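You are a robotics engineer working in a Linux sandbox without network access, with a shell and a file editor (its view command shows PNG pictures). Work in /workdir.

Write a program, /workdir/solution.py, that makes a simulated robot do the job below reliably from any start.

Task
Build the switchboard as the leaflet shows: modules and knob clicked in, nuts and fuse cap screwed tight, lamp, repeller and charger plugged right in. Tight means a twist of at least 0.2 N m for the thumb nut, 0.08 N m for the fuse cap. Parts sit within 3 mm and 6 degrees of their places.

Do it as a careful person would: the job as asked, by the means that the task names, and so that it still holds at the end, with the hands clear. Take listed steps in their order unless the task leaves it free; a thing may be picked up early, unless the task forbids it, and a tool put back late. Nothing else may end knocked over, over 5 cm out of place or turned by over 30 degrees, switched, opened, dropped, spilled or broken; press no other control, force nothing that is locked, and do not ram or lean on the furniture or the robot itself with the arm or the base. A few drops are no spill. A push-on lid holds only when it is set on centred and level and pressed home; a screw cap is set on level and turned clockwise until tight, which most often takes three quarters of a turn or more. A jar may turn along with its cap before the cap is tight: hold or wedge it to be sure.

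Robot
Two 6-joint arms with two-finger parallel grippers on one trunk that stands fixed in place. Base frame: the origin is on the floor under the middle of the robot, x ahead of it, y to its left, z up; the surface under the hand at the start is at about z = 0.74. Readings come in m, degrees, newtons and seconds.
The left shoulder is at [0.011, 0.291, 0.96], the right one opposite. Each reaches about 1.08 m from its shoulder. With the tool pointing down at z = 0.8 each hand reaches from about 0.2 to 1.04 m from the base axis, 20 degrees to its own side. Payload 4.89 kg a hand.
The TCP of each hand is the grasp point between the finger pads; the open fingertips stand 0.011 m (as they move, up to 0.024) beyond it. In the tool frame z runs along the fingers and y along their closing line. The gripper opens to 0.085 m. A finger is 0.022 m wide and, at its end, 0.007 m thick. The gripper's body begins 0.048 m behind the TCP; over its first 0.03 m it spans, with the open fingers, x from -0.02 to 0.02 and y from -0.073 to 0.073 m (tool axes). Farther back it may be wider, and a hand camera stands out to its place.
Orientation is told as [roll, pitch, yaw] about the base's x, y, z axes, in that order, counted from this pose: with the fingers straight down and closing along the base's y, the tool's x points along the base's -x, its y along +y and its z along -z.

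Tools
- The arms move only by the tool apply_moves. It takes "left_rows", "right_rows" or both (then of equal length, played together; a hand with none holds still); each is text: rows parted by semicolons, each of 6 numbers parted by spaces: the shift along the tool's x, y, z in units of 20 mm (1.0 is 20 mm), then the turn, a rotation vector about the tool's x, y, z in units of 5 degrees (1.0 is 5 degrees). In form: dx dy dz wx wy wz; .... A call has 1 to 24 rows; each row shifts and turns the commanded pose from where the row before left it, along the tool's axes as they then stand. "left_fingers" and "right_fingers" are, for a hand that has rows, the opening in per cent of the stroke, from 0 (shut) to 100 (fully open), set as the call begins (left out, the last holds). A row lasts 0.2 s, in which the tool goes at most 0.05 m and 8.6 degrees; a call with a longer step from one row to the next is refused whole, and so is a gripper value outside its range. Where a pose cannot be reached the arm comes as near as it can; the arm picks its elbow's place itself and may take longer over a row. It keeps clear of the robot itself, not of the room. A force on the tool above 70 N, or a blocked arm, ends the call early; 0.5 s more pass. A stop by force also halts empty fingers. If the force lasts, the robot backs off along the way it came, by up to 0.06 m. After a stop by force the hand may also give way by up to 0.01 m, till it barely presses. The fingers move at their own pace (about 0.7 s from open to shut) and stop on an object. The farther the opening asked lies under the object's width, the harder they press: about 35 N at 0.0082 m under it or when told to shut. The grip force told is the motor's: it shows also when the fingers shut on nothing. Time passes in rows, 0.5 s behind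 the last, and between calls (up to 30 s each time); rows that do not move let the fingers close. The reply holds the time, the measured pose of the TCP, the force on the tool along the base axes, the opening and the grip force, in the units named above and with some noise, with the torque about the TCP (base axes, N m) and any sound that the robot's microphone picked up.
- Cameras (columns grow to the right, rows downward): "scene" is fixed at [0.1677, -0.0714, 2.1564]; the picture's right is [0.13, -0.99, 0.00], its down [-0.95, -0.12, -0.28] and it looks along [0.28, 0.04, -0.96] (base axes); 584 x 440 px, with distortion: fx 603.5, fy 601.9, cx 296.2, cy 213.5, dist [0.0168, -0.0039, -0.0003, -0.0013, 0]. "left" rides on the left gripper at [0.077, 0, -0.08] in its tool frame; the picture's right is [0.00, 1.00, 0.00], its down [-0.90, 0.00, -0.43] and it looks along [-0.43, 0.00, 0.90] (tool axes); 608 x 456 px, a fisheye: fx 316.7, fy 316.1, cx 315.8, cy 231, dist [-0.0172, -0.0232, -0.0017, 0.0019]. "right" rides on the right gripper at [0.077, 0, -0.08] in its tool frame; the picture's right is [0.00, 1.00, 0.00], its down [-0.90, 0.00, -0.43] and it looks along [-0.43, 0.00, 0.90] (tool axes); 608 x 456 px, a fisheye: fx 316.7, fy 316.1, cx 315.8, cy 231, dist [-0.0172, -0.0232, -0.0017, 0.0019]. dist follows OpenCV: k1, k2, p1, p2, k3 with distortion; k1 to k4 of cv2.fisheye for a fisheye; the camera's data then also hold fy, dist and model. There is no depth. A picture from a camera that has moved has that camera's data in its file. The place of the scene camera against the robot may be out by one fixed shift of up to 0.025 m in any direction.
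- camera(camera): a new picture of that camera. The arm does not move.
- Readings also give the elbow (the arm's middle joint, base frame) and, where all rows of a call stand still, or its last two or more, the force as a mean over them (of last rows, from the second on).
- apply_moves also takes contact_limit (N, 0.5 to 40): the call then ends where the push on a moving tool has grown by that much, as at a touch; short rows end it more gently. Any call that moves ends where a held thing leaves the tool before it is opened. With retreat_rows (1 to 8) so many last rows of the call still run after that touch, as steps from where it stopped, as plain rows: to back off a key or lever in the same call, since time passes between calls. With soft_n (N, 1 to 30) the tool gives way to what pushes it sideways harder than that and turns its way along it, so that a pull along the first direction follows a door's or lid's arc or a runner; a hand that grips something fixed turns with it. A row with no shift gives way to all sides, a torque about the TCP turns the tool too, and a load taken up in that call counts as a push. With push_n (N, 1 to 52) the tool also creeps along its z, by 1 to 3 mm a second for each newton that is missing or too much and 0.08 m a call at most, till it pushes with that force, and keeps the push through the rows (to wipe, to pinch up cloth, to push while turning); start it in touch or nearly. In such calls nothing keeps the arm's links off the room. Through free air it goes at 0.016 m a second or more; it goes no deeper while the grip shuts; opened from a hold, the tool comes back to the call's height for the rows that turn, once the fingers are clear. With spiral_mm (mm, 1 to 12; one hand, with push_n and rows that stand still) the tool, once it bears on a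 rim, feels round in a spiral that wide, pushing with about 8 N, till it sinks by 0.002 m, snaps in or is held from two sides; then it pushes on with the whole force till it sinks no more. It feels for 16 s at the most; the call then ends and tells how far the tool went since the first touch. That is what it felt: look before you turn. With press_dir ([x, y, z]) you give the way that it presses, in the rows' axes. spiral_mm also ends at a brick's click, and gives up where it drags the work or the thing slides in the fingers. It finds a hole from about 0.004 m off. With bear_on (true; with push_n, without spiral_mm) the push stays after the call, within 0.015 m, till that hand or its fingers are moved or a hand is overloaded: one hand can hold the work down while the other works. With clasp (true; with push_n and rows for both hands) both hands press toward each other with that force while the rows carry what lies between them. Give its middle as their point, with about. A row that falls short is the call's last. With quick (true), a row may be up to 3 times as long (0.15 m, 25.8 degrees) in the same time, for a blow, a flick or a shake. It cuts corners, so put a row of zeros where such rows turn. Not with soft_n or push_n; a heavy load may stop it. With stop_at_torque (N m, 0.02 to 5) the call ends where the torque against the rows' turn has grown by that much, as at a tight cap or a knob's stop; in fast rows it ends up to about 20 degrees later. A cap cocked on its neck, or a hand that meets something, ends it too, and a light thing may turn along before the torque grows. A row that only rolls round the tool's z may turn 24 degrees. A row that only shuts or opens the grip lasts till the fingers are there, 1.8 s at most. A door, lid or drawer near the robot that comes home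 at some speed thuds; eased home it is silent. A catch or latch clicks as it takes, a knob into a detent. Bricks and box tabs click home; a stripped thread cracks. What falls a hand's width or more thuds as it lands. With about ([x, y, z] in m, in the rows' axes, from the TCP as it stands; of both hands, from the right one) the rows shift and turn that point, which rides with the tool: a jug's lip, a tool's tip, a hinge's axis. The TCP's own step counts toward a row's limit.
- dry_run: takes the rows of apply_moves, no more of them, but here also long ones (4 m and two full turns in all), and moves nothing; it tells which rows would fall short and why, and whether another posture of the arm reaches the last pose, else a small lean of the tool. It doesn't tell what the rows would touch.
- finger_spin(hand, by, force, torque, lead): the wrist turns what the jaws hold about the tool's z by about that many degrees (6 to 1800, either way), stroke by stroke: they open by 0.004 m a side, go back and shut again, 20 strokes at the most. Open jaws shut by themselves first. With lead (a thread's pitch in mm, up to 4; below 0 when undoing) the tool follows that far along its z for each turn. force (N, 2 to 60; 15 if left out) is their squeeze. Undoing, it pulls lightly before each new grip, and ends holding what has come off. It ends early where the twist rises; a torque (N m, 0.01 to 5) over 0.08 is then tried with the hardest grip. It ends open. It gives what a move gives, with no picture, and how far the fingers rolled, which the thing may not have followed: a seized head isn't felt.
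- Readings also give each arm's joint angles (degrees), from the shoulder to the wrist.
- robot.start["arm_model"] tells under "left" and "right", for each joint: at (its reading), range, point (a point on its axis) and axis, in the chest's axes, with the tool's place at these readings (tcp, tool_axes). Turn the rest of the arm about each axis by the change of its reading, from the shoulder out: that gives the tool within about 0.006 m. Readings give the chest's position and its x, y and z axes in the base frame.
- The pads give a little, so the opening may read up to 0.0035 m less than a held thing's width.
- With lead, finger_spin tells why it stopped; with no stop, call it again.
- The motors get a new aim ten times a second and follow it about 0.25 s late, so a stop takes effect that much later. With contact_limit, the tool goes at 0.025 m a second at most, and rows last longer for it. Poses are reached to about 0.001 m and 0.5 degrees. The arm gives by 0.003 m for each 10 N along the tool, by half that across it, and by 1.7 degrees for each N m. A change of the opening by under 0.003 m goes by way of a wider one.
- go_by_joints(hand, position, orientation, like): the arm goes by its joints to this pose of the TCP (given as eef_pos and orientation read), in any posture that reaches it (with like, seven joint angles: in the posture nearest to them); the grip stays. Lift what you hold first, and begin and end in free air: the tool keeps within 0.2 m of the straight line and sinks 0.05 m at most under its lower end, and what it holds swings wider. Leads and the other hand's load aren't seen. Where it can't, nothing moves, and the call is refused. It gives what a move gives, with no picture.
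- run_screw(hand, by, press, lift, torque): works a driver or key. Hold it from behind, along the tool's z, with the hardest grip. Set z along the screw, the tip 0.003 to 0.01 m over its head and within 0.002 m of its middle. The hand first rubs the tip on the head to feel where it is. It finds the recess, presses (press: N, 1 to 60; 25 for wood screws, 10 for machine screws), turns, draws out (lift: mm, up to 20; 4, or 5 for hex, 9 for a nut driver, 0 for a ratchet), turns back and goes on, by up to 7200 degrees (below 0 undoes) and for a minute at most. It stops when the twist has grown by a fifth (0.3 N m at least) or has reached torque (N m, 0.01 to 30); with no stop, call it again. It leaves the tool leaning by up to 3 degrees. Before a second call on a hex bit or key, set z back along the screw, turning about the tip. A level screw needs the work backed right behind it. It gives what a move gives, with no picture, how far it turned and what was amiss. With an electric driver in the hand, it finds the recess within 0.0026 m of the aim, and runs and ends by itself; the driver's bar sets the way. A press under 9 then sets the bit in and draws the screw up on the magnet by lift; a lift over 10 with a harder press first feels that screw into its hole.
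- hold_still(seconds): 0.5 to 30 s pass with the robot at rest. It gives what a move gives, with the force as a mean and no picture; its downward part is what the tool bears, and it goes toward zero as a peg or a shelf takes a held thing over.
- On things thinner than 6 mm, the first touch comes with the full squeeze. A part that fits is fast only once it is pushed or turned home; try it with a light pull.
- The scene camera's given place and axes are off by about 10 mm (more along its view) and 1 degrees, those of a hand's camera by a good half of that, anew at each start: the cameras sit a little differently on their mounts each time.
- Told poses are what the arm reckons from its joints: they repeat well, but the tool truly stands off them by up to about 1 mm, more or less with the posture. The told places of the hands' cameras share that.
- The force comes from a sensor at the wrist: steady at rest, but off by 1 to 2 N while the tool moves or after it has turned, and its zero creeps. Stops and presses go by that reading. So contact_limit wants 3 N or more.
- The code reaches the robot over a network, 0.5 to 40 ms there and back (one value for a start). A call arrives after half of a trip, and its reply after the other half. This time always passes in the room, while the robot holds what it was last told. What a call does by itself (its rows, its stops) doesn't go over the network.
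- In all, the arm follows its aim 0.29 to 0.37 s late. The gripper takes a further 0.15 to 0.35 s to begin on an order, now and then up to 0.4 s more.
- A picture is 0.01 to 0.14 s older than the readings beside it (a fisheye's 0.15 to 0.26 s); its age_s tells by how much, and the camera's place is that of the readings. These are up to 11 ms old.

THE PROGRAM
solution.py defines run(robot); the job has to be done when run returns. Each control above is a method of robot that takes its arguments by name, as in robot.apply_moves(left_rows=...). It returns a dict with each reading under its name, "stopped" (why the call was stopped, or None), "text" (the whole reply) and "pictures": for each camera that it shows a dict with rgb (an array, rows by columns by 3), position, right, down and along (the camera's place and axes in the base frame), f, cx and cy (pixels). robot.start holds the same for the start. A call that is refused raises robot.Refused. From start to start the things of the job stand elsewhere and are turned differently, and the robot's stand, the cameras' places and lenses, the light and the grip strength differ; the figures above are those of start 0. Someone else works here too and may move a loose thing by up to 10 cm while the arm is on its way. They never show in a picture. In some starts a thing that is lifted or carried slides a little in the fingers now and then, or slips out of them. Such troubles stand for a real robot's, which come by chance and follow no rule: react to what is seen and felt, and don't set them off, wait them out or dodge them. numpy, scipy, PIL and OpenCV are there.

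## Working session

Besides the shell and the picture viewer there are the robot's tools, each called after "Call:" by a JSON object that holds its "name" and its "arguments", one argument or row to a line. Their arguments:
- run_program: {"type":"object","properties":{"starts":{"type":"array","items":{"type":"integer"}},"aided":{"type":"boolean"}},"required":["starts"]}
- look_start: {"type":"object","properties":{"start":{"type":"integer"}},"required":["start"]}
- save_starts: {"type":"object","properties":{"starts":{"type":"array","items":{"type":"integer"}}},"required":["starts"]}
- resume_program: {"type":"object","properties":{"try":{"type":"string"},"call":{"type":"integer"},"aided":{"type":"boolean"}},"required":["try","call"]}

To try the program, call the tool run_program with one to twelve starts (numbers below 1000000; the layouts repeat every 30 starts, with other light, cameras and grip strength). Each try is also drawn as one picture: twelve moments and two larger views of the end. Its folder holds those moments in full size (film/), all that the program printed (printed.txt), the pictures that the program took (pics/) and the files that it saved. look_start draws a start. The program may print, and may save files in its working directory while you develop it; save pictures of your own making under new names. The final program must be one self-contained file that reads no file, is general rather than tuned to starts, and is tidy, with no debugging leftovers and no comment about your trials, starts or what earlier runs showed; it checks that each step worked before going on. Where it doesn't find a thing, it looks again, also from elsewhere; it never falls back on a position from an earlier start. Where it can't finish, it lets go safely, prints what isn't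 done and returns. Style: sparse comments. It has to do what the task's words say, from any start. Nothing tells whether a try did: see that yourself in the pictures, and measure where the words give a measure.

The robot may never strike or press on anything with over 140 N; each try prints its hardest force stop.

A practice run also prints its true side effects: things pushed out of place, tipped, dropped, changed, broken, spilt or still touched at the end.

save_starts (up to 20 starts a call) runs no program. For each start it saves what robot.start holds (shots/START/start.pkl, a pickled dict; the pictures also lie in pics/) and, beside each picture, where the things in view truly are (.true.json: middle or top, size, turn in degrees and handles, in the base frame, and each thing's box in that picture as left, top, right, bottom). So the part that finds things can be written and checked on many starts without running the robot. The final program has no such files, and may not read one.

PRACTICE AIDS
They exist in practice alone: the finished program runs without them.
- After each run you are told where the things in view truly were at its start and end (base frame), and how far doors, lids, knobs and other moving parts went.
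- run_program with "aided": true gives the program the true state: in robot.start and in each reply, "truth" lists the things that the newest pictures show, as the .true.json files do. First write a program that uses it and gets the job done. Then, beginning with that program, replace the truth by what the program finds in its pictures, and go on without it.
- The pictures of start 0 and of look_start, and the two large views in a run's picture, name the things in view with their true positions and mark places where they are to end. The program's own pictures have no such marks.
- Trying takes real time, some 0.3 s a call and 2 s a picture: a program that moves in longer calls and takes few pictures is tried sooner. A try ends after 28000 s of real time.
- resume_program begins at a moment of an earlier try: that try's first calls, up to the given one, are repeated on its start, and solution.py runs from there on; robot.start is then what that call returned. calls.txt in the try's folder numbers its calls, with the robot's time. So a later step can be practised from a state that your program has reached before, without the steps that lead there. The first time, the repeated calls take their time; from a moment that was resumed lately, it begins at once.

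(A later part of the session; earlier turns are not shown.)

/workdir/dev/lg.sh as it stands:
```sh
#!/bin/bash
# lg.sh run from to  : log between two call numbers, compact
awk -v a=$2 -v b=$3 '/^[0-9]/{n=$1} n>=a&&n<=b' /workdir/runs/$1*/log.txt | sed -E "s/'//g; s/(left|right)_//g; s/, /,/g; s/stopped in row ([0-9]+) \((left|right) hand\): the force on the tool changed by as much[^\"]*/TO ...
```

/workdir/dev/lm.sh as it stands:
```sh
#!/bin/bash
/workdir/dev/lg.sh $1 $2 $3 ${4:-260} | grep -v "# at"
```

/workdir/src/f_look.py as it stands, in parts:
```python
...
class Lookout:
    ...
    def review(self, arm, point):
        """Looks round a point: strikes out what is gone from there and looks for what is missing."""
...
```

Call:
{"name": "run_program", "arguments": {
  "starts": [3,4,5,6,11,16,43,47,50,56,57,59],
  "aided": true
}}

```text
start 3: the program ran to its end; ended at 2380 s after 934 calls; force stops 0; side effects: none; picture: runs/030_start3/film.png
truly, at the start (base frame, m): surface box middle [0.458, -0.094, 0.777], turned -8.0 degrees; module grid middle [0.479, 0.22, 0.755], turned 8.0 degrees; cover plate middle [0.803, 0.286, 0.759], turned -172.0 degrees; cartridge fuse middle [0.535, -0.534, 0.752], turned 173.0 degrees; socket module middle [0.688, -0.27, 0.764], turned -90.0 degrees; switch module middle [0.603, -0.255, 0.766], turned -90.0 degrees; switch module middle [0.603, -0.299, 0.766], turned -90.0 degrees; socket module middle [0.703, -0.336, 0.764], turned 89.0 degrees; fuse module middle [0.603, -0.343, 0.77], turned -90.0 degrees; pilot module middle [0.603, -0.387, 0.765], turned -90.0 degrees; dimmer module middle [0.565, -0.458, 0.771], turned -149.0 degrees; switch module middle [0.604, -0.533, 0.758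], turned -83.0 degrees; socket module middle [0.688, -0.42, 0.764], turned -90.0 degrees; thumb nut middle [0.431, -0.253, 0.747], turned 62.0 degrees; thumb nut middle [0.519, -0.344, 0.755], turned -19.0 degrees; fuse cap middle [0.486, -0.459, 0.76], turned -3.0 degrees
truly, at the end (base frame, m): surface box middle [0.458, -0.094, 0.777], turned -7.0 degrees; module grid middle [0.458, -0.093, 0.792], turned -7.0 degrees; cover plate middle [0.458, -0.094, 0.81], turned 173.0 degrees; cartridge fuse middle [0.395, -0.118, 0.823], turned -163.0 degrees; socket module middle [0.415, -0.055, 0.794], turned -8.0 degrees; switch module middle [0.466, -0.127, 0.795], turned 173.0 degrees; switch module middle [0.475, -0.062, 0.795], turned -8.0 degrees; socket module middle [0.51, -0.067, 0.794], turned 173.0 degrees; fuse module middle [0.395, -0.118, 0.8], turned -6.0 degrees; pilot module middle [0.419, -0.121, 0.795], turned -7.0 degrees; dimmer module middle [0.442, -0.124, 0.8], turned 172.0 degrees; switch module middle [0.451, -0.059, 0.795], turned -7.0 degrees; socket module middle [0.502, -0.132, 0.794], turned -7.0 degrees; thumb nut middle [0.369, -0.082, 0.812], turned 20.0 degrees; thumb nut middle [0.547, -0.105, 0.812], turned -23.0 degrees; fuse cap middle [0.395, -0.118, 0.827], turned 83.0 degrees
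thrice
calls 934 pics 264 real 2570 cpu 193 71 events

start 4: the program ran to its end; ended at 1673 s after 713 calls; force stops 0; side effects: none; picture: runs/030_start4/film.png
truly, at the start (base frame, m): surface box middle [0.604, 0.047, 0.777], turned -25.0 degrees; module grid middle [0.464, 0.428, 0.752], turned -95.0 degrees; cover plate middle [0.714, 0.348, 0.772], turned -95.0 degrees; cartridge fuse middle [0.495, -0.457, 0.752], turned -77.0 degrees; socket module middle [0.688, -0.17, 0.764], turned -90.0 degrees; switch module middle [0.603, -0.155, 0.766], turned -90.0 degrees; switch module middle [0.603, -0.199, 0.766], turned -90.0 degrees; socket module middle [0.688, -0.245, 0.764], turned -90.0 degrees; fuse module middle [0.603, -0.243, 0.77], turned -90.0 degrees; pilot module middle [0.603, -0.287, 0.765], turned -90.0 degrees; dimmer module middle [0.603, -0.331, 0.771], turned -90.0 degrees; switch module middle [0.638, -0.438, 0.751], turned 142.0 degrees; socket module middle [0.67, -0.316, 0.764], turned 180.0 degrees; thumb nut middle [0.502, -0.187, 0.755], turned -135.0 degrees; thumb nut middle [0.415, -0.158, 0.747], turned 168.0 degrees; fuse cap middle [0.523, -0.315, 0.76], turned -90.0 degrees
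truly, at the end (base frame, m): surface box middle [0.603, 0.047, 0.777], turned -25.0 degrees; module grid middle [0.603, 0.047, 0.792], turned -25.0 degrees; cover plate middle [0.603, 0.047, 0.81], turned 156.0 degrees; cartridge fuse middle [0.495, -0.457, 0.752], turned -77.0 degrees; socket module middle [0.573, 0.097, 0.794], turned -25.0 degrees; switch module middle [0.606, 0.082, 0.795], turned 155.0 degrees; switch module middle [0.628, 0.072, 0.795], turned 156.0 degrees; socket module middle [0.66, 0.057, 0.794], turned -24.0 degrees; fuse module middle [0.535, 0.042, 0.799], turned 156.0 degrees; pilot module middle [0.557, 0.032, 0.794], turned -25.0 degrees; dimmer module middle [0.579, 0.022, 0.8], turned -25.0 degrees; switch module middle [0.6, 0.012, 0.796], turned 155.0 degrees; socket module middle [0.633, -0.003, 0.794], turned 155.0 degrees; thumb nut middle [0.594, -0.037, 0.765], turned -157.0 degrees; thumb nut middle [0.521, 0.085, 0.812], turned 122.0 degrees; fuse cap middle [0.523, -0.315, 0.76], turned -90.0 degrees
Stopped: the thumb nut cannot be taken
Not fitted: thumb nut, fuse, knob, fuse cap, charger, repeller, lamp
calls 713 pics 208 real 1963 cpu 156 64 events

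start 5: the program ran to its end; ended at 2797 s after 1110 calls; force stops 0; side effects: none; picture: runs/030_start5/film.png
truly, at the start (base frame, m): surface box middle [0.619, -0.017, 0.777], turned -100.0 degrees; module grid middle [0.481, 0.261, 0.752], turned -89.0 degrees; cover plate middle [0.737, 0.304, 0.772], turned -90.0 degrees; cartridge fuse middle [0.548, -0.489, 0.752], turned -170.0 degrees; socket module middle [0.746, -0.216, 0.764], turned -118.0 degrees; switch module middle [0.653, -0.205, 0.766], turned -90.0 degrees; switch module middle [0.653, -0.249, 0.766], turned -90.0 degrees; socket module middle [0.738, -0.295, 0.764], turned -90.0 degrees; fuse module middle [0.653, -0.293, 0.77], turned -90.0 degrees; pilot module middle [0.653, -0.337, 0.765], turned -90.0 degrees; dimmer module middle [0.653, -0.381, 0.771], turned -90.0 degrees; switch module middle [0.64, -0.475, 0.758], turned -113.0 degrees; socket module middle [0.738, -0.37, 0.764], turned -90.0 degrees; thumb nut middle [0.599, -0.197, 0.755], turned 121.0 degrees; thumb nut middle [0.526, -0.264, 0.751], turned -119.0 degrees; fuse cap middle [0.503, -0.389, 0.752], turned -96.0 degrees
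truly, at the end (base frame, m): surface box middle [0.619, -0.017, 0.777], turned -99.0 degrees; module grid middle [0.619, -0.018, 0.792], turned -99.0 degrees; cover plate middle [0.62, -0.017, 0.81], turned 81.0 degrees; cartridge fuse middle [0.595, 0.047, 0.823], turned 175.0 degrees; socket module middle [0.659, 0.024, 0.794], turned -100.0 degrees; switch module middle [0.653, -0.011, 0.796], turned -100.0 degrees; switch module middle [0.65, -0.035, 0.795], turned 82.0 degrees; socket module middle [0.644, -0.07, 0.794], turned -99.0 degrees; fuse module middle [0.596, 0.047, 0.8], turned -98.0 degrees; pilot module middle [0.593, 0.023, 0.794], turned 81.0 degrees; dimmer module middle [0.589, -0.001, 0.801], turned 81.0 degrees; switch module middle [0.585, -0.024, 0.795], turned -99.0 degrees; socket module middle [0.578, -0.059, 0.794], turned -99.0 degrees; thumb nut middle [0.633, 0.072, 0.812], turned -145.0 degrees; thumb nut middle [0.604, -0.106, 0.812], turned -178.0 degrees; fuse cap middle [0.596, 0.047, 0.827], turned -104.0 degrees
The switchboard is built.
calls 1110 pics 296 real 2997 cpu 224 73 events

start 6: the program ran to its end; ended at 1692 s after 768 calls; force stops 0; side effects: none; picture: runs/030_start6/film.png
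truly, at the start (base frame, m): surface box middle [0.452, -0.012, 0.777], turned -141.0 degrees; module grid middle [0.44, 0.284, 0.753], turned -136.0 degrees; cover plate middle [0.705, 0.392, 0.759], turned 13.0 degrees; cartridge fuse middle [0.44, -0.509, 0.752], turned -166.0 degrees; socket module middle [0.688, -0.22, 0.764], turned -90.0 degrees; switch module middle [0.603, -0.205, 0.766], turned -90.0 degrees; switch module middle [0.603, -0.249, 0.766], turned -90.0 degrees; socket module middle [0.709, -0.289, 0.764], turned -15.0 degrees; fuse module middle [0.617, -0.293, 0.77], turned -70.0 degrees; pilot module middle [0.603, -0.337, 0.765], turned -90.0 degrees; dimmer module middle [0.603, -0.381, 0.771], turned -90.0 degrees; switch module middle [0.603, -0.425, 0.766], turned -90.0 degrees; socket module middle [0.688, -0.37, 0.764], turned -90.0 degrees; thumb nut middle [0.443, -0.201, 0.747], turned 68.0 degrees; thumb nut middle [0.536, -0.278, 0.755], turned -86.0 degrees; fuse cap middle [0.521, -0.332, 0.76], turned 128.0 degrees
truly, at the end (base frame, m): surface box middle [0.452, -0.012, 0.777], turned -141.0 degrees; module grid middle [0.452, -0.012, 0.792], turned -141.0 degrees; cover plate middle [0.452, -0.013, 0.81], turned 39.0 degrees; cartridge fuse middle [0.44, -0.509, 0.752], turned -166.0 degrees; socket module middle [0.51, -0.008, 0.794], turned -141.0 degrees; switch module middle [0.482, -0.031, 0.796], turned -142.0 degrees; switch module middle [0.464, -0.046, 0.795], turned -141.0 degrees; socket module middle [0.435, -0.068, 0.794], turned 38.0 degrees; fuse module middle [0.478, 0.051, 0.799], turned 39.0 degrees; pilot module middle [0.46, 0.036, 0.794], turned 39.0 degrees; dimmer module middle [0.441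, 0.021, 0.801], turned 39.0 degrees; switch module middle [0.422, 0.006, 0.795], turned 39.0 degrees; socket module middle [0.394, -0.016, 0.794], turned -142.0 degrees; thumb nut middle [0.438, -0.173, 0.747], turned -16.0 degrees; thumb nut middle [0.522, 0.044, 0.812], turned -70.0 degrees; fuse cap middle [0.521, -0.332, 0.76], turned 128.0 degrees
Stopped: the thumb nut cannot be taken
Not fitted: thumb nut, fuse, knob, fuse cap, charger, repeller, lamp
calls 768 pics 213 real 1957 cpu 140 66 events

start 11: the program ran to its end; ended at 2801 s after 1082 calls; force stops 0; side effects: none; picture: runs/030_start11/film.png
truly, at the start (base frame, m): surface box middle [0.752, 0.0, 0.777], turned 12.0 degrees; module grid middle [0.48, 0.292, 0.752], turned -41.0 degrees; cover plate middle [0.774, 0.318, 0.772], turned -102.0 degrees; cartridge fuse middle [0.654, -0.449, 0.752], turned -26.0 degrees; socket module middle [0.788, -0.17, 0.764], turned -90.0 degrees; switch module middle [0.703, -0.155, 0.766], turned -90.0 degrees; switch module middle [0.703, -0.199, 0.766], turned -90.0 degrees; socket module middle [0.788, -0.245, 0.764], turned -90.0 degrees; fuse module middle [0.703, -0.243, 0.77], turned -90.0 degrees; pilot module middle [0.703, -0.287, 0.765], turned -90.0 degrees; dimmer module middle [0.703, -0.331, 0.771], turned -90.0 degrees; switch module middle [0.703, -0.375, 0.766], turned -90.0 degrees; socket module middle [0.788, -0.32, 0.764], turned -90.0 degrees; thumb nut middle [0.489, -0.166, 0.747], turned -138.0 degrees; thumb nut middle [0.63, -0.249, 0.755], turned -127.0 degrees; fuse cap middle [0.647, -0.313, 0.76], turned -22.0 degrees
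truly, at the end (base frame, m): surface box middle [0.751, 0.0, 0.777], turned 12.0 degrees; module grid middle [0.751, 0.0, 0.792], turned 12.0 degrees; cover plate middle [0.751, 0.0, 0.81], turned -169.0 degrees; socket module middle [0.697, 0.023, 0.794], turned 12.0 degrees; switch module middle [0.756, 0.036, 0.795], turned -169.0 degrees; switch module middle [0.733, 0.031, 0.795], turned -168.0 degrees; socket module middle [0.791, 0.043, 0.794], turned 12.0 degrees; fuse module middle [0.699, -0.044, 0.8], turned -167.0 degrees; pilot module middle [0.723, -0.039, 0.794], turned -169.0 degrees; dimmer module middle [0.746, -0.034, 0.8], turned -169.0 degrees; switch module middle [0.77, -0.03, 0.795], turned 12.0 degrees; socket module middle [0.805, -0.022, 0.794], turned 12.0 degrees; thumb nut middle [0.839, 0.019, 0.812], turned 21.0 degrees; thumb nut middle [0.663, -0.018, 0.812], turned -177.0 degrees; fuse cap middle [0.699, -0.044, 0.827], turned 122.0 degrees; dimmer knob middle [0.746, -0.034, 0.821], turned -171.0 degrees
The charger is pressed home, but was not heard to click.
The switchboard is built.
calls 1082 pics 296 real 3028 cpu 236 71 events

start 16: the program ran to its end; ended at 2021 s after 788 calls; force stops 0; side effects: none; picture: runs/030_start16/film.png
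truly, at the start (base frame, m): surface box middle [0.665, -0.047, 0.777], turned -84.0 degrees; module grid middle [0.44, 0.31, 0.752], turned 100.0 degrees; cover plate middle [0.785, 0.266, 0.758], turned -177.0 degrees; cartridge fuse middle [0.481, -0.564, 0.752], turned 177.0 degrees; socket module middle [0.688, -0.27, 0.764], turned -90.0 degrees; switch module middle [0.601, -0.235, 0.766], turned 111.0 degrees; switch module middle [0.575, -0.302, 0.766], turned -86.0 degrees; socket module middle [0.688, -0.345, 0.764], turned -90.0 degrees; fuse module middle [0.603, -0.343, 0.77], turned -90.0 degrees; pilot module middle [0.603, -0.387, 0.765], turned -90.0 degrees; dimmer module middle [0.603, -0.431, 0.771], turned -90.0 degrees; switch module middle [0.533, -0.557, 0.758], turned 132.0 degrees; socket module middle [0.688, -0.42, 0.764], turned -90.0 degrees; thumb nut middle [0.41, -0.26, 0.747], turned -114.0 degrees; thumb nut middle [0.49, -0.347, 0.755], turned -97.0 degrees; fuse cap middle [0.456, -0.406, 0.751], turned -91.0 degrees
truly, at the end (base frame, m): surface box middle [0.665, -0.047, 0.777], turned -84.0 degrees; module grid middle [0.665, -0.047, 0.792], turned -84.0 degrees; cover plate middle [0.665, -0.047, 0.81], turned 96.0 degrees; cartridge fuse middle [0.627, 0.009, 0.822], turned -147.0 degrees; socket module middle [0.693, 0.004, 0.794], turned -84.0 degrees; switch module middle [0.7, -0.056, 0.795], turned -84.0 degrees; switch module middle [0.634, -0.063, 0.796], turned 96.0 degrees; socket module middle [0.703, -0.092, 0.794], turned -84.0 degrees; fuse module middle [0.627, 0.009, 0.799], turned 96.0 degrees; pilot module middle [0.629, -0.015, 0.794], turned 96.0 degrees; dimmer module middle [0.632, -0.039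, 0.8], turned 96.0 degrees; switch module middle [0.697, -0.032, 0.795], turned -84.0 degrees; socket module middle [0.637, -0.098, 0.794], turned -84.0 degrees; thumb nut middle [0.674, -0.136, 0.812], turned -171.0 degrees; thumb nut middle [0.656, 0.043, 0.812], turned -84.0 degrees; fuse cap middle [0.622, -0.106, 0.823], turned -134.0 degrees
thrice
calls 788 pics 230 real 2297 cpu 165 54 events

start 43: the simulator could not run this start; take another

start 47: the simulator could not run this start; take another

start 50: the simulator could not run this start; take another

start 56: the program ran to its end; ended at 1943 s after 775 calls; force stops 0; side effects: none; picture: runs/030_start56/film.png
truly, at the start (base frame, m): surface box middle [0.574, -0.078, 0.777], turned 12.0 degrees; module grid middle [0.482, 0.252, 0.756], turned 6.0 degrees; cover plate middle [0.711, 0.194, 0.772], turned -97.0 degrees; cartridge fuse middle [0.542, -0.451, 0.76], turned 57.0 degrees; socket module middle [0.677, -0.249, 0.764], turned 76.0 degrees; switch module middle [0.603, -0.255, 0.766], turned -90.0 degrees; switch module middle [0.603, -0.299, 0.766], turned -90.0 degrees; socket module middle [0.688, -0.345, 0.764], turned -90.0 degrees; fuse module middle [0.603, -0.343, 0.77], turned -90.0 degrees; pilot module middle [0.603, -0.387, 0.765], turned -90.0 degrees; dimmer module middle [0.603, -0.431, 0.771], turned -90.0 degrees; switch module middle [0.594, -0.481, 0.766], turned -144.0 degrees; socket module middle [0.688, -0.42, 0.764], turned -90.0 degrees; thumb nut middle [0.392, -0.306, 0.747], turned 95.0 degrees; thumb nut middle [0.523, -0.325, 0.755], turned -90.0 degrees; fuse cap middle [0.485, -0.389, 0.76], turned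 111.0 degrees
truly, at the end (base frame, m): surface box middle [0.574, -0.077, 0.777], turned 12.0 degrees; module grid middle [0.575, -0.077, 0.792], turned 12.0 degrees; cover plate middle [0.574, -0.076, 0.81], turned 12.0 degrees; cartridge fuse middle [0.534, -0.121, 0.813], turned 177.0 degrees; socket module middle [0.521, -0.054, 0.794], turned 12.0 degrees; switch module middle [0.579, -0.042, 0.795], turned -169.0 degrees; switch module middle [0.556, -0.047, 0.795], turned 12.0 degrees; socket module middle [0.614, -0.034, 0.794], turned 12.0 degrees; fuse module middle [0.523, -0.121, 0.799], turned 12.0 degrees; pilot module middle [0.546, -0.116, 0.794], turned 12.0 degrees; dimmer module middle [0.57, -0.111, 0.801], turned 12.0 degrees; switch module middle [0.593, -0.106, 0.796], turned -168.0 degrees; socket module middle [0.628, -0.099, 0.794], turned 12.0 degrees; thumb nut middle [0.662, -0.058, 0.812], turned 50.0 degrees; thumb nut middle [0.486, -0.096, 0.812], turned 21.0 degrees; fuse cap middle [0.485, -0.389, 0.76], turned 111.0 degrees
thrice
calls 775 pics 239 real 2255 cpu 147 69 events

start 57: the program ran to its end; ended at 2687 s after 1076 calls; force stops 0; side effects: none; picture: runs/030_start57/film.png
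truly, at the start (base frame, m): surface box middle [0.408, 0.01, 0.777], turned 90.0 degrees; module grid middle [0.513, 0.332, 0.759], turned -45.0 degrees; cover plate middle [0.816, 0.353, 0.758], turned 18.0 degrees; cartridge fuse middle [0.503, -0.359, 0.76], turned -28.0 degrees; socket module middle [0.688, -0.17, 0.764], turned -90.0 degrees; switch module middle [0.568, -0.117, 0.763], turned 42.0 degrees; switch module middle [0.603, -0.199, 0.766], turned -90.0 degrees; socket module middle [0.688, -0.245, 0.764], turned -90.0 degrees; fuse module middle [0.603, -0.243, 0.77], turned -90.0 degrees; pilot module middle [0.603, -0.287, 0.765], turned -90.0 degrees; dimmer module middle [0.603, -0.331, 0.771], turned -90.0 degrees; switch module middle [0.615, -0.423, 0.758], turned 6.0 degrees; socket module middle [0.688, -0.32, 0.764], turned -90.0 degrees; thumb nut middle [0.534, -0.204, 0.755], turned -67.0 degrees; thumb nut middle [0.332, -0.155, 0.747], turned 54.0 degrees; fuse cap middle [0.495, -0.324, 0.76], turned -98.0 degrees
truly, at the end (base frame, m): surface box middle [0.407, 0.009, 0.777], turned 89.0 degrees; module grid middle [0.406, 0.008, 0.792], turned 89.0 degrees; cover plate middle [0.406, 0.008, 0.81], turned -91.0 degrees; socket module middle [0.373, -0.04, 0.794], turned -91.0 degrees; switch module middle [0.44, 0.019, 0.795], turned -91.0 degrees; switch module middle [0.373, 0.02, 0.795], turned 89.0 degrees; socket module middle [0.374, 0.056, 0.794], turned -91.0 degrees; fuse module middle [0.439, -0.053, 0.799], turned -89.0 degrees; pilot module middle [0.439, -0.029, 0.794], turned 90.0 degrees; dimmer module middle [0.44, -0.005, 0.8], turned -91.0 degrees; switch module middle [0.373, -0.004, 0.795], turned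 -91.0 degrees; socket module middle [0.44, 0.055, 0.794], turned -91.0 degrees; thumb nut middle [0.406, -0.081, 0.812], turned -136.0 degrees; thumb nut middle [0.408, 0.099, 0.812], turned 22.0 degrees; fuse cap middle [0.439, -0.053, 0.827], turned -97.0 degrees; dimmer knob middle [0.44, -0.005, 0.821], turned -15.0 degrees
The switchboard is built.
calls 1076 pics 305 real 2903 cpu 189 77 events

start 59: the simulator could not run this start; take another
```

```bash
cd /workdir; ls runs | grep 030; cat > dev/ev.sh <<'E'
#!/bin/bash
for r in /workdir/runs/$1*; do echo "== $(basename $r): $(awk '/^[0-9]/{n=$1} /EVENT/{if(/review.*22 things/||/slipped out/&&d){d=0;next}; d=/DROP/; sub(/# EVENT /,""); sub(/TROUBLE the /,"!"); sub(/TROUBLE /,"!"); gsub(/\.[0-9]/,""); sub(/review.*->/,"rev"); sub(/ things/,""); sub(/on box \[[0-9, ]*\]/,"box"); sub(/ at .*/,""); sub(/thumb /,""); printf "%s:%s; ", n, $0}' $r/log.txt | cut -c1-${2:-900})"; done
E
dev/ev.sh 030 2500
```

```text
030_start11
030_start16
030_start3
030_start4
030_start43
030_start47
030_start5
030_start50
030_start56
030_start57
030_start59
030_start6
== 030_start11: 102:DROP red socket; 112:box 10 -140 7 1 -2 -61 s80 l87; 158:DROP black socket; 168:box -0 -212 7 0 0 117 s89 l82; 318:DROP pilot light; 328:box None; 340:detour pilot light; 391:!stopped in row 16 (right hand): the held thing left the tool; the commanded pose is now the measured one; 399:box None; 411:detour dimmer; 463:DROP cover; 473:box 58 193 20 0 -1 40 s81 l92; 523:DROP nut; 533:box -132 -109 5 6 6 33 s87 l77; 589:!nut slipped out; 596:box None; 616:!nut slipped out; 623:box None; 627:rev 21; 729:DROP fuse cap; 739:box -133 -185 5 -0 0 -41 s83 l67; 753:!fuse cap has moved; 760:gone fuse cap; 802:detour charger; 826:DROP charger; 836:box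 -40 -135 21 106 2 169 s70 l86; 868:does not sit charger; 873:does not sit charger; 873:!charger is not down in its seat; 880:box 49 -27 68 -0 -0 -179 s67 l48; 903:!charger is not fast; 910:box 47 -33 68 -0 -1 -179 s72 l47; 944:DROP repeller; 954:box 117 -111 17 -42 -89 -132 s81 l78; 966:detour repeller; 1017:DROP lamp; 1027:box 1 28 92 100 -2 175 s76 l86; 1039:detour lamp; 
== 030_start16: 50:DROP grid; 60:box -170 -91 16 -1 -3 89 s70 l85; 158:DROP black socket; 168:box 196 -24 7 -0 -0 177 s75 l82; 214:DROP switch; 224:box 146 39 8 -31 -86 -93 s82 l73; 236:detour switch; 252:detour switch; 442:DROP cover; 452:box -123 17 50 0 -25 -8 s76 l92; 535:DROP nut; 545:box 87 0 71 3 10 -15 s82 l82; 646:detour fuse cap; 667:detour fuse cap; 691:DROP fuse cap; 701:box None; 705:rev 21; 713:gone fuse cap; 717:rev 21; 721:rev 21; 729:gone fuse cap; 733:rev 21; 737:rev 21; 741:rev 21; 749:gone fuse cap; 753:rev 21; 757:rev 21; 761:rev 21; 765:rev 21; 769:rev 21; 773:rev 21; 777:rev 21; 781:rev 21; 785:rev 21; 785:!fuse cap is not to be found; 
== 030_start3: 77:DROP white socket; 87:box 27 -11 59 -0 -0 157 s83 l89; 293:DROP pilot light; 303:box -35 -33 52 -6 3 0 s83 l81; 327:does not sit pilot light; 331:does not sit pilot light; 331:!pilot light is not down in its seat; 338:box -36 -33 37 -4 2 -0 s84 l73; 371:DROP dimmer; 381:box 27 -116 9 -12 -87 31 s72 l63; 393:detour dimmer; 410:detour dimmer; 461:DROP cover; 471:box 72 112 31 28 0 177 s68 l91; 518:DROP nut; 528:box -90 -1 70 -0 -3 -70 s81 l82; 580:DROP nut; 590:box 90 -60 64 -0 -3 160 s84 l81; 672:DROP knob; 682:box None; 694:detour knob; 716:detour knob; 767:DROP fuse cap; 777:box -14 -137 -2 0 0 36 s80 l78; 823:detour charger; 850:DROP charger; 860:box 46 -39 53 59 -7 -93 s47 l74; 872:detour charger FAILS; 872:!charger cannot be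 taken; 879:box None; 883:rev 21; 887:rev 21; 891:rev 21; 895:rev 21; 899:rev 21; 903:rev 21; 907:rev 21; 911:rev 21; 915:rev 21; 919:rev 21; 923:rev 21; 927:rev 21; 931:rev 21; 931:!charger is not to be found; 
== 030_start4: 201:rev 21; 205:rev 21; 209:rev 21; 213:rev 21; 221:detour switch; 238:detour switch; 264:DROP switch; 274:box 12 -33 52 0 6 179 s82 l89; 314:DROP fuse module; 324:box 54 -153 11 23 -88 -144 s79 l64; 336:detour fuse module; 388:DROP pilot light; 398:box -35 -33 52 -9 2 -0 s85 l81; 474:DROP cover; 484:box -1 -1 74 5 0 -0 s71 l91; 530:DROP nut; 540:box -88 -28 65 -2 -4 42 s83 l82; 598:DROP nut; 608:box 25 -77 15 14 -2 53 s75 l75; 620:detour nut FAILS; 620:!nut cannot be taken; 627:box 25 -77 15 15 -2 53 s75 l77; 631:detour nut FAILS; 631:!nut cannot be taken; 638:box 26 -78 14 -4 3 -110 s78 l75; 642:detour nut FAILS; 642:!nut cannot be taken; 649:box 25 -77 15 11 -7 69 s75 l78; 653:detour nut FAILS; 653:!nut cannot be taken; 660:box 25 -77 15 14 3 28 s76 l76; 664:detour nut FAILS; 664:!nut cannot be taken; 671:box 26 -78 14 7 -1 25 s77 l75; 675:detour nut FAILS; 675:!nut cannot be taken; 682:box 25 -77 15 16 -5 51 s73 l77; 686:detour nut FAILS; 686:!nut cannot be taken; 693:box 26 -78 14 7 2 26 s75 l74; 697:detour nut FAILS; 697:!nut cannot be taken; 704:box 26 -78 14 6 1 24 s79 l77; 708:detour nut FAILS; 708:!nut cannot be taken; 
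== 030_start43: 52:DROP grid; 62:box 29 128 43 -2 16 80 s71 l80; 135:DROP red socket; 145:box 90 -40 57 -0 0 160 s76 l84; 215:DROP switch; 225:box -0 -212 9 26 -88 -148 s61 l52; 237:detour switch; 342:DROP fuse module; 352:box -42 -56 58 0 -0 10 s73 l84; 427:DROP dimmer; 
== 030_start47: 51:DROP grid; 61:box 16 128 30 -18 -5 -16 s73 l87; 133:DROP red socket; 143:box 52 7 58 0 -0 -5 s80 l83; 189:DROP black socket; 199:box None; 211:detour black socket; 314:DROP switch; 324:box -39 -122 9 18 -77 81 s74 l76; 337:detour switch; 414:DROP pilot light; 424:box None; 428:rev 21; 432:rev 21; 436:rev 21; 440:rev 21; 448:detour pilot light; 
== 030_start5: 50:DROP grid; 60:box -175 -173 9 9 -0 17 s73 l61; 106:DROP white socket; 116:box 101 116 -0 0 0 -12 s82 l89; 233:!switch has moved; 240:gone switch; 256:DROP switch; 266:box 91 48 58 -0 0 -174 s67 l77; 326:!switch is not fast; 333:box 12 -32 37 -0 1 -179 s77 l87; 364:DROP fuse module; 374:box -46 -12 68 22 -86 7 s76 l49; 386:detour fuse module; 403:detour fuse module; 512:DROP cover; 522:box -121 25 39 33 -2 -98 s74 l92; 571:DROP nut; 581:box 30 10 82 89 -2 180 s72 l75; 593:detour nut; 653:DROP nut; 663:box 136 -19 11 90 3 -92 s81 l69; 675:detour nut; 691:detour nut; 753:DROP fuse; 763:box None; 808:DROP knob; 818:box -11 -33 72 -2 -7 2 s78 l74; 892:detour charger; 916:DROP charger; 926:box 145 -51 9 92 1 15 s79 l81; 973:DROP repeller; 983:box 198 88 38 -178 -0 108 s84 l82; 995:detour repeller; 1048:DROP lamp; 1058:box -21 226 16 91 0 -0 s67 l82; 1070:detour lamp; 
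== 030_start50: 50:DROP grid; 60:box 0 0 52 0 -0 -0 s65 l82; 101:DROP white socket; 111:box -30 7 59 -0 0 176 s76 l90; 181:!black socket slipped out; 188:box None; 208:DROP black socket; 218:box 75 -129 2 9 6 159 s73 l82; 265:DROP switch; 275:box -4 -52 57 -0 0 -148 s70 l86; 314:detour switch; 445:DROP dimmer; 455:box 161 -101 9 -13 -86 57 s68 l64; 
== 030_start56: 51:DROP grid; 61:box -7 105 34 -24 -2 -5 s79 l80; 161:DROP black socket; 171:box 58 -60 57 0 -0 -9 s77 l83; 245:DROP switch; 255:box -39 -205 33 -6 -12 17 s44 l64; 293:detour switch; 370:DROP pilot light; 380:box -35 -33 50 -8 -2 0 s85 l82; 427:DROP dimmer; 437:box -11 -33 51 4 -4 179 s81 l85; 461:does not sit dimmer; 465:does not sit dimmer; 465:!dimmer is not down in its seat; 472:box -11 -32 47 -1 3 -0 s82 l84; 539:DROP nut; 549:box -91 -26 64 1 3 124 s81 l83; 642:DROP fuse; 652:box None; 664:gone fuse; 672:gone fuse; 680:gone fuse; 688:gone fuse; 696:gone fuse; 704:gone fuse; 712:gone fuse; 720:gone fuse; 728:gone fuse; 736:gone fuse; 744:gone fuse; 752:gone fuse; 760:gone fuse; 768:gone fuse; 772:!fuse is not to be found; 
== 030_start57: 130:DROP black socket; 140:box -62 -148 -1 1 0 143 s74 l77; 186:DROP switch; 196:box None; 200:rev 21; 208:detour switch; 251:detour switch; 277:DROP switch; 287:box -224 -46 33 -178 2 126 s84 l58; 299:detour switch; 316:gone switch; 320:rev 21; 324:detour switch; 341:box -22 24 36 1 8 -88 s42 l72; 345:gone switch; 349:rev 21; 353:gone switch; 357:rev 21; 361:detour switch; 378:box None; 409:rev 21; 413:rev 21; 484:DROP pilot light; 494:box None; 498:rev 21; 502:rev 21; 506:rev 21; 510:rev 21; 514:rev 21; 518:rev 21; 522:rev 21; 526:rev 21; 530:rev 21; 539:detour pilot light; 595:DROP dimmer; 605:box None; 609:rev 21; 613:rev 21; 617:rev 21; 621:rev 21; 625:rev 21; 629:rev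 21; 633:rev 21; 637:rev 21; 641:rev 21; 650:detour dimmer; 704:DROP cover; 714:box 194 -223 12 -7 -4 63 s71 l91; 799:!fingers missed the nut; 806:gone nut; 886:DROP knob; 896:box -185 -152 7 0 -0 149 s95 l65; 1031:DROP lamp; 1041:box -26 26 96 179 -78 19 s70 l79; 
== 030_start59: 50:DROP grid; 60:box -15 144 28 -16 5 18 s78 l84; 106:DROP white socket; 116:box -16 -171 24 74 0 56 s63 l77; 128:detour white socket; 205:DROP black socket; 215:box 48 -33 37 -0 -0 -0 s67 l86; 246:detour switch; 263:detour switch; 316:DROP switch; 326:box 8 -15 58 0 -0 -166 s75 l88; 364:detour switch; 389:DROP switch; 399:box 12 -32 51 6 2 0 s72 l88; 424:does not sit switch; 428:does not sit switch; 428:!switch is not down in its seat; 435:box 13 -31 46 -5 -0 179 s71 l88; 
== 030_start6: 49:!grid slipped out; 56:box None; 76:DROP grid; 86:box -60 -111 32 25 2 -5 s77 l88; 135:DROP white socket; 145:box -36 194 18 78 0 -141 s60 l60; 157:detour white socket; 231:DROP black socket; 241:box 20 167 35 179 11 -127 s73 l60; 253:detour black socket; 271:detour black socket; 374:DROP switch; 384:box 74 189 16 29 -87 -32 s78 l66; 396:detour switch; 449:DROP fuse module; 459:box -45 23 68 -0 -0 163 s76 l87; 506:DROP pilot light; 516:box -65 229 8 -26 -73 -124 s67 l58; 592:DROP cover; 602:box None; 685:DROP nut; 695:box 112 116 -6 -1 2 141 s81 l70; 707:detour nut FAILS; 707:!nut cannot be taken; 714:detour nut FAILS; 714:!nut cannot be taken; 721:detour nut FAILS; 721:!nut cannot be taken; 728:detour nut FAILS; 728:!nut cannot be taken; 735:detour nut FAILS; 735:!nut cannot be taken; 742:detour nut FAILS; 742:!nut cannot be taken; 749:detour nut FAILS; 749:!nut cannot be taken; 756:detour nut FAILS; 756:!nut cannot be taken; 763:detour nut FAILS; 763:!nut cannot be taken; 
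```

```bash
cd /workdir && dev/lm.sh 030_start11 846 930 175 | grep -v "soft_n" | cut -c1-190
```

```text
846 pic 236
847 t2238 r {fingers: 100.0,rows: 16} p[ 727.9 -123.4 848.8] o[-0.1,-4.5,-21.7] F[0.2,-0.7,0.3] M[0.12,-0.02,-0.01] w85.1 g0.0 
848 pic 237
# refine study charger [236,237] -1.2 -2.0 1.9 0.0 -1.3 0.3 s0.64 l0.89
# study charger 739.9 -97.2 748.1 75.5 -0.5 0.1
# plan (cost 2.05 lean 40 w38 slack 6/3,0.0 13.7 38.3 -180.0 -40.0 -90.0,804.7 -22.7 809.8 0.2 -0.0 -168.4)
849 t2247 r {fingers: 58.62,rows: 23} p[ 739.5 -130.7 806.1] o[-0.8,-35.3,90.6] F[-0.4,0.2,1.6] M[-0.23,-0.12,-0.13] w50.5 g0.0 
850 pic 238
# refine grip charger [238] 0.6 3.3 0.6 6.8 -3.2 0.2 s0.57 l0.70
# refine grip charger [236,237,238,238] -2.2 3.6 0.6 7.3 2.4 -0.5 s0.54 l0.80
853 t2252 r {contact_limit: 6,rows: 2} p[ 739.7 -132.9 770. ] o[0.6,-43.1,91.7] F[-0.2,-0.3,0.1] M[0.03,-0.03,-0.02] w50.5 g0.0 
854 t2254 r {fingers: 0.0,rows: 3} p[ 739.6 -132.9 769.9] o[0.6,-43.1,91.7] F[-0.3,-0.2,0.1] M[0.01,-0.03,-0.02] w38.0 g37.7 
855 t2256 r {rows: 4} p[ 739.3 -133.3 799.6] o[0.6,-43.1,91.7] F[0.1,-0.3,-0.8] M[0.07,0.01,-0.01] w38.0 g37.4 
856 t2262 r {rows: 24} p[801.8 -44.2 910.4] o[13.1,37.9,-58.3] F[-0.1,-0.1,-1.6] M[0.25,0.04,0.2] w38.0 g37.6 
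857 t2264 r {rows: 6} p[807.2 -34.9 877.1] o[-0.2,39.5,-78.2] F[0.6,0.1,-1.4] M[0.24,0.11,0.28] w38.0 g37.5 
858 pic 239
# fit check_hold [239] -1.2 -0.3 -0.3 -0.0 0.1 -0.0 s0.51
# fit check_hold [239] -0.0 -0.1 -8.1 0.1 -0.0 -0.0 s0.47
# fit check_hold [239] -2.7 -0.1 -5.2 -0.0 0.7 0.1 s0.76
# fit sight_box [239] -0.1 0.7 0.3 -0.0 -0.0 0.0 s0.75
# fit take_aim [239] -0.2 -0.1 -0.0 0.0 -0.0 -0.0 s0.94
862 t2271 r {contact_limit: 4,rows: 9} p[806.3 -29. 849.2] o[0.1,38.4,-78.1] F[0.3,-0.2,0.3] M[0.07,0.02,0.01] w38.0 g37.3 ["TOUCH9"]
# insert True -0.1 0.1 3.2 0.3 0.1 0.2
863 t2273 r {push_n: 24,rows: 5} p[807.1 -29.2 848.4] o[0.3,38.8,-77.9] F[-2.7,-0.1,23.1] M[0.01,0.28,0.01] w38.0 g37.5 
864 t2275 r {push_n: 32,rows: 5} p[807.5 -29.3 848.1] o[0.6,38.9,-77.7] F[-1.0,0.9,30.6] M[0.0,0.38,0.06] w38.0 g38.0 
865 t2278 r {fingers: 51.58,rows: 3} p[807.6 -29.5 848.7] o[0.5,38.9,-77.8] F[0.6,-0.1,-0.4] M[0.05,0.08,0.06] w43.7 g0.0 
867 t2281 r {rows: 7} p[807.5 -29.2 903. ] o[0.0,38.6,-78.1] F[-0.5,-0.7,-0.4] M[0.13,-0.05,-0.07] w43.7 g0.0 
868 pic 240
# fit sight_box [240] 0.2 -0.3 0.0 0.0 0.0 -0.0 s0.71
# refine sits charger [240] 0.2 1.2 3.4 5.2 -0.8 -0.0 s0.55 l0.83
# EVENT does not sit charger
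869 t2288 r {fingers: 100.0,rows: 24} p[796.7 -47.6 941.7] o[-0.1,-4.5,73.0] F[-0.7,0.5,-0.1] M[-0.16,-0.18,-0.16] w85.1 g0.1 
870 t2289 r {fingers: 100.0,rows: 3} p[796.9 -47.9 941.4] o[-0.2,-4.4,72.9] F[-0.9,0.3,-0.7] M[-0.13,-0.23,-0.17] w85.1 g0.1 
871 pic 241
872 t2294 r {fingers: 100.0,rows: 16} p[778.8 -14.1 940.4] o[0.2,-4.4,-16.7] F[-0.7,-0.8,-0.4] M[0.05,-0.11,-0.1] w85.1 g0.0 
873 pic 242
# fit sight_box [241,242] 0.1 -0.4 -0.4 -0.0 0.0 0.1 s0.71
# refine sits charger [241,242] -0.2 1.7 1.3 7.2 1.1 -2.0 s0.43 l0.80
# EVENT does not sit charger
# EVENT TROUBLE the charger is not down in its seat
874 t2296 r {fingers: 100.0,rows: 3} p[778.8 -14.1 940.4] o[0.2,-4.4,-16.7] F[-0.5,-0.8,-0.8] M[0.05,-0.08,-0.1] w85.1 g0.1 
876 t2299 r {rows: 7} p[778.7 -14.2 995.3] o[0.2,-4.4,-16.7] F[-0.5,0.3,-0.2] M[-0.05,-0.08,-0.01] w85.1 g0.1 
# STEP 16 charger
877 t2304 r {fingers: 100.0,rows: 16} p[739. -50.5 937.7] o[-0.3,-4.5,76.1] F[-0.2,1.3,0.2] M[-0.2,-0.11,-0.04] w85.1 g0.0 
878 pic 243
879 t2308 r {fingers: 100.0,rows: 16} p[700.8 12.3 937.9] o[0.1,-4.6,-13.2] F[-0.3,-0.2,0.0] M[0.03,-0.05,-0.01] w85.1 g0.0 
880 pic 244
# fit sight_box [243,244] -0.2 0.0 0.1 -0.0 0.0 -0.1 s0.70
# EVENT on box [243,244] 49.6 -27.8 68.1 -0.1 -0.7 -179.5 s67 l48
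881 t2318 r {fingers: 100.0,rows: 16} p[802.4 -29.6 913.1] o[0.1,-4.3,73.2] F[-0.5,0.7,0.7] M[-0.13,-0.16,-0.04] w85.1 g0.0 
882 pic 245
883 t2322 r {fingers: 100.0,rows: 16} p[793.1 -13.4 912.7] o[0.1,-4.2,-16.6] F[0.3,0.6,-0.4] M[-0.07,0.03,-0.01] w85.1 g0.0 
884 pic 246
# refine study charger [245,246] 0.1 -0.3 0.3 -0.4 0.6 -0.5 s0.72 l0.81
# study charger 805.1 -17.0 808.6 -0.0 -0.0 -168.4
# plan (cost 0.00 lean 0 w25 slack 6/3,0.0 0.0 39.0 180.0 0.0 -0.0,804.6 -22.6 809.8 0.3 -0.1 -168.4)
885 t2326 r {fingers: 43.38,rows: 8} p[805.5 -16.5 882.6] o[0.2,-0.4,11.5] F[-0.4,0.4,0.6] M[-0.07,-0.09,0.01] w37.2 g0.1 
886 pic 247
# refine grip charger [247] 0.4 -0.3 -0.6 -1.1 -2.0 1.3 s0.68 l0.87
# refine grip charger [245,246,247,247] 0.2 -0.1 -0.2 -0.7 -0.7 0.7 s0.68 l0.84
889 t2331 r {contact_limit: 6,rows: 2} p[805.1 -17.2 846.7] o[0.0,-0.1,12.3] F[0.0,-0.1,-0.2] M[0.02,-0.01,0.0] w37.2 g0.1 
890 t2333 r {fingers: 0.0,rows: 3} p[805.1 -17.2 846.9] o[0.0,-0.1,12.3] F[0.3,0.1,-0.1] M[-0.01,0.02,-0.01] w25.1 g38.0 
891 t2335 r {rows: 4} p[804.7 -17.4 877.5] o[0.0,-0.1,12.3] F[0.0,0.2,-2.0] M[-0.02,0.0,-0.02] w25.1 g37.7 
892 t2337 r {rows: 5} p[804.9 -22. 877.3] o[0.0,-0.1,11.8] F[0.0,0.3,-0.6] M[-0.04,0.02,0.0] w25.1 g37.6 
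893 pic 248
# fit check_hold [248] -0.2 0.0 -0.2 0.0 0.1 -0.0 s0.65
# fit check_hold [248] 0.1 0.0 0.7 0.0 -0.0 0.0 s0.69
# fit check_hold [248] 0.2 -0.0 -0.8 0.0 0.3 -0.0 s0.69
# fit sight_box [248] 0.1 -0.0 0.3 -0.0 0.0 0.0 s0.71
# fit take_aim [248] 1.2 0.3 0.0 0.0 0.0 0.1 s0.73
897 t2344 r {contact_limit: 4,rows: 9} p[804. -23.3 847.2] o[-0.1,-0.4,11.8] F[-0.2,-0.4,1.3] M[0.05,-0.01,0.01] w24.7 g38.2 ["TOUCH9"]
# insert True -0.1 0.3 -0.6 -0.2 0.3 0.2
898 t2346 r {push_n: 24,rows: 5} p[804.2 -23.2 847. ] o[-0.1,-0.4,11.8] F[-4.6,-2.4,23.5] M[-0.03,0.27,0.02] w24.7 g37.1 
899 t2348 r {push_n: 32,rows: 5} p[804.5 -23. 847. ] o[-0.1,-0.4,11.8] F[-6.3,-3.3,30.3] M[-0.03,0.34,0.01] w24.7 g38.3 
900 t2351 r {fingers: 35.99,rows: 3} p[804.6 -23. 847.1] o[-0.1,-0.4,11.8] F[-0.1,-0.7,0.7] M[0.1,-0.02,0.0] w30.8 g0.1 
902 t2354 r {rows: 7} p[804.8 -22.8 902. ] o[-0.1,-0.4,11.8] F[0.2,0.0,-0.6] M[0.01,0.03,0.0] w30.8 g0.2 
903 pic 249
# fit sight_box [249] 0.0 0.2 -0.4 -0.0 0.0 -0.0 s0.71
# refine sits charger [249] 0.2 -0.6 -0.8 -2.7 -0.6 2.3 s0.62 l0.87
# EVENT TROUBLE the charger is not fast
904 t2357 r {fingers: 43.14,rows: 3} p[804.8 -23. 902.1] o[-0.1,-0.4,11.8] F[0.2,-0.3,-0.9] M[0.05,0.03,0.0] w36.9 g0.1 
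906 t2360 r {rows: 7} p[805.1 -22.6 957.2] o[-0.1,-0.4,11.8] F[-0.5,-0.1,0.1] M[0.01,-0.06,0.0] w36.9 g0.0 
# STEP 16 charger
907 t2364 r {fingers: 100.0,rows: 13} p[739. -49.8 938.4] o[0.3,-4.2,76.1] F[-0.2,0.3,1.1] M[-0.09,-0.08,-0.04] w85.1 g0.1 
908 pic 250
909 t2369 r {fingers: 100.0,rows: 16} p[700.6 12.2 938.4] o[0.3,-4.7,-13.7] F[0.2,-0.5,0.9] M[0.06,0.06,0.01] w85.1 g0.1 
910 pic 251
# fit sight_box [250,251] 0.1 -0.2 0.2 -0.0 -0.0 0.0 s0.70
# EVENT on box [250,251] 47.9 -33.7 68.1 -0.2 -1.1 -179.5 s72 l47
911 t2378 r {fingers: 100.0,rows: 16} p[802.1 -34.5 912.9] o[0.1,-4.3,72.8] F[-0.2,0.6,1.4] M[-0.14,-0.08,-0.04] w85.1 g0.0 
912 pic 252
913 t2382 r {fingers: 100.0,rows: 16} p[793.6 -19.7 913. ] o[0.1,-4.6,-16.9] F[0.1,-0.2,0.2] M[0.03,0.03,0.01] w85.1 g0.0 
914 pic 253
# refine study charger [252,253] -0.0 -0.1 0.3 0.3 1.3 -0.5 s0.68 l0.78
# study charger 804.9 -23.1 808.8 0.0 0.0 -168.4
# plan (cost 0.00 lean 0 w25 slack 6/3,0.0 0.0 39.0 180.0 0.0 -0.0,804.9 -23.1 808.8 0.0 0.0 -168.4)
915 t2386 r {fingers: 43.38,rows: 8} p[805.4 -23.1 883. ] o[0.1,-0.1,11.6] F[-0.6,0.4,0.3] M[-0.04,-0.09,0.0] w37.2 g0.0 
916 pic 254
# refine grip charger [254] 0.1 -0.6 -0.6 -1.2 -1.3 1.3 s0.66 l0.86
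# refine grip charger [252,253,254,254] 0.0 -0.2 0.0 -0.3 -0.1 0.5 s0.64 l0.83
920 t2393 r {contact_limit: 6,rows: 2} p[805. -23.6 848.8] o[0.1,-0.1,12.0] F[0.2,0.0,-0.1] M[-0.01,0.03,-0.01] w37.2 g0.1 
921 t2395 r {fingers: 0.0,rows: 3} p[804.9 -23.6 848.9] o[-0.2,0.4,12.0] F[-0.2,-0.1,0.1] M[-0.03,0.02,0.0] w25.1 g37.9 
922 t2397 r {push_n: 24,rows: 5} p[805.1 -23.5 848.7] o[-0.2,0.3,12.1] F[-5.1,-2.2,25.0] M[-0.14,0.26,0.01] w25.1 g37.4 
923 t2398 r {push_n: 32,rows: 5} p[805.4 -23.4 848.6] o[-0.1,0.0,12.2] F[-4.6,-1.9,31.8] M[-0.03,0.35,0.01] w24.7 g37.5 
924 t2401 r {fingers: 35.99,rows: 3} p[805.5 -23.3 848.7] o[-0.2,0.2,12.1] F[-0.1,0.0,0.2] M[-0.01,-0.02,0.0] w30.8 g0.1 
926 t2404 r {rows: 7} p[805.7 -23.3 904. ] o[-0.1,0.1,12.1] F[-0.3,0.1,-0.8] M[-0.02,-0.03,-0.01] w30.8 g0.2 
927 pic 255
# fit sight_box [255] -0.2 0.3 0.0 0.0 0.0 -0.0 s0.68
# refine sits charger [255] -0.2 -0.7 0.9 -3.1 0.9 1.5 s0.53 l0.85
# STEP 17 repeller
CHK s17 927
928 t2409 r {fingers: 100.0,rows: 13} p[738.4 -50. 937.5] o[0.2,-4.3,76.4] F[-0.2,0.9,0.1] M[-0.14,-0.07,-0.05] w84.7 g0.1 
929 pic 256
930 t2414 r {fingers: 100.0,rows: 16} p[701.1 12.4 937.5] o[0.0,-5.0,-13.5] F[0.3,-0.9,-0.4] M[0.13,0.08,0.0] w84.7 g0.0 
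```

```bash
cd /workdir && free -m; nproc; tail -3 runs/030_start43/log.txt | cut -c1-200; ls runs/030_start43; tail -2 runs/030_start47/log.txt | cut -c1-150;  tail -2 runs/030_start50/log.txt | cut -c1-150;  tail -2 runs/030_start59/log.txt | cut -c1-150; ls -l --time-style=full-iso runs/030*/log.txt | cut -c25-; du -sh runs; df -h . | tail -1
```

```text
               total        used        free      shared  buff/cache   available
Mem:            3984         363        3464          13         398        3621
Swap:              0           0           0
2
427 t861 r  {'right_rows': 18} p[448.9  43.8 877.1] o[0.4, -0.2, -1.9] F[-0.8, 1.0, -1.2] M[-0.16, -0.14, -0.04] w45.8 g24.5 
# EVENT DROP dimmer at -10.7 -32.4 90.6
428 t863 r  {'right_fingers': 63.07, 'right_rows': 3} p[449.   44.2 877.1] o[0.2, -0.2, -1.7] F[-1.2, 1.2, -0.5] M[-0.2, -0.19, -0.03] w53.9 g0.0 
log.txt
pics
printed.txt
solution.py
#  refine grip pilot light [134, 135, 136, 136] -0.1 0.0 0.2 -0.0 0.4 -0.0 s0.83 l0.82
468 t907 r  {'soft_n': 30, 'right_rows': 1} p[ 640.6 -294.5  828.9] o[0.4, -0.2, -29.7] F[-0.2, 0.3, 0.5] M[-0.04, -0.03, 0.01] w58.5 g0.1 
462 t904 r  {'right_fingers': 100.0, 'right_rows': 16} p[ 553.2 -295.2  917.8] o[-0.1, -4.3, -35.7] F[0.7, -0.9, 0.1] M[0.16, 0.12, 0.01] w85.3 g0.1 
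463 camera {'camera': 'right'} pic 136
#  plan ('cost 0.14 lean 0 w46 slack 6/3', '0.0 0.0 45.7 180.0 0.0 -0.0', '600.6 -49.6 778.4 0.3 -0.2 -179.7')
461 t929 r  {'right_fingers': 68.0, 'right_rows': 12} p[ 654.1 -292.4  827.3] o[0.2, 0.1, -90.3] F[-3.8, -2.1, -5.5] M[0.26, -0.6, 0.1] w58.0 g0.0 
 168565 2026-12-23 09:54:39.600290488 +0000 runs/030_start11/log.txt
 118374 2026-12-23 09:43:11.148265326 +0000 runs/030_start16/log.txt
 140481 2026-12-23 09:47:21.804274487 +0000 runs/030_start3/log.txt
 107125 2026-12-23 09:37:14.564252293 +0000 runs/030_start4/log.txt
  65328 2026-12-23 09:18:32.396211279 +0000 runs/030_start43/log.txt
  70160 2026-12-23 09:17:46.640209606 +0000 runs/030_start47/log.txt
 172505 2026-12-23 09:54:47.672290783 +0000 runs/030_start5/log.txt
  69117 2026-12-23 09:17:27.516208907 +0000 runs/030_start50/log.txt
 115323 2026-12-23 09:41:47.108871122 +0000 runs/030_start56/log.txt
 164232 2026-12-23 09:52:35.332285946 +0000 runs/030_start57/log.txt
  67692 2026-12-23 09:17:47.684209644 +0000 runs/030_start59/log.txt
 116997 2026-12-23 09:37:31.896252926 +0000 runs/030_start6/log.txt
6.3G	runs
/dev/vda        252G  7.9G   74G  10% /
```

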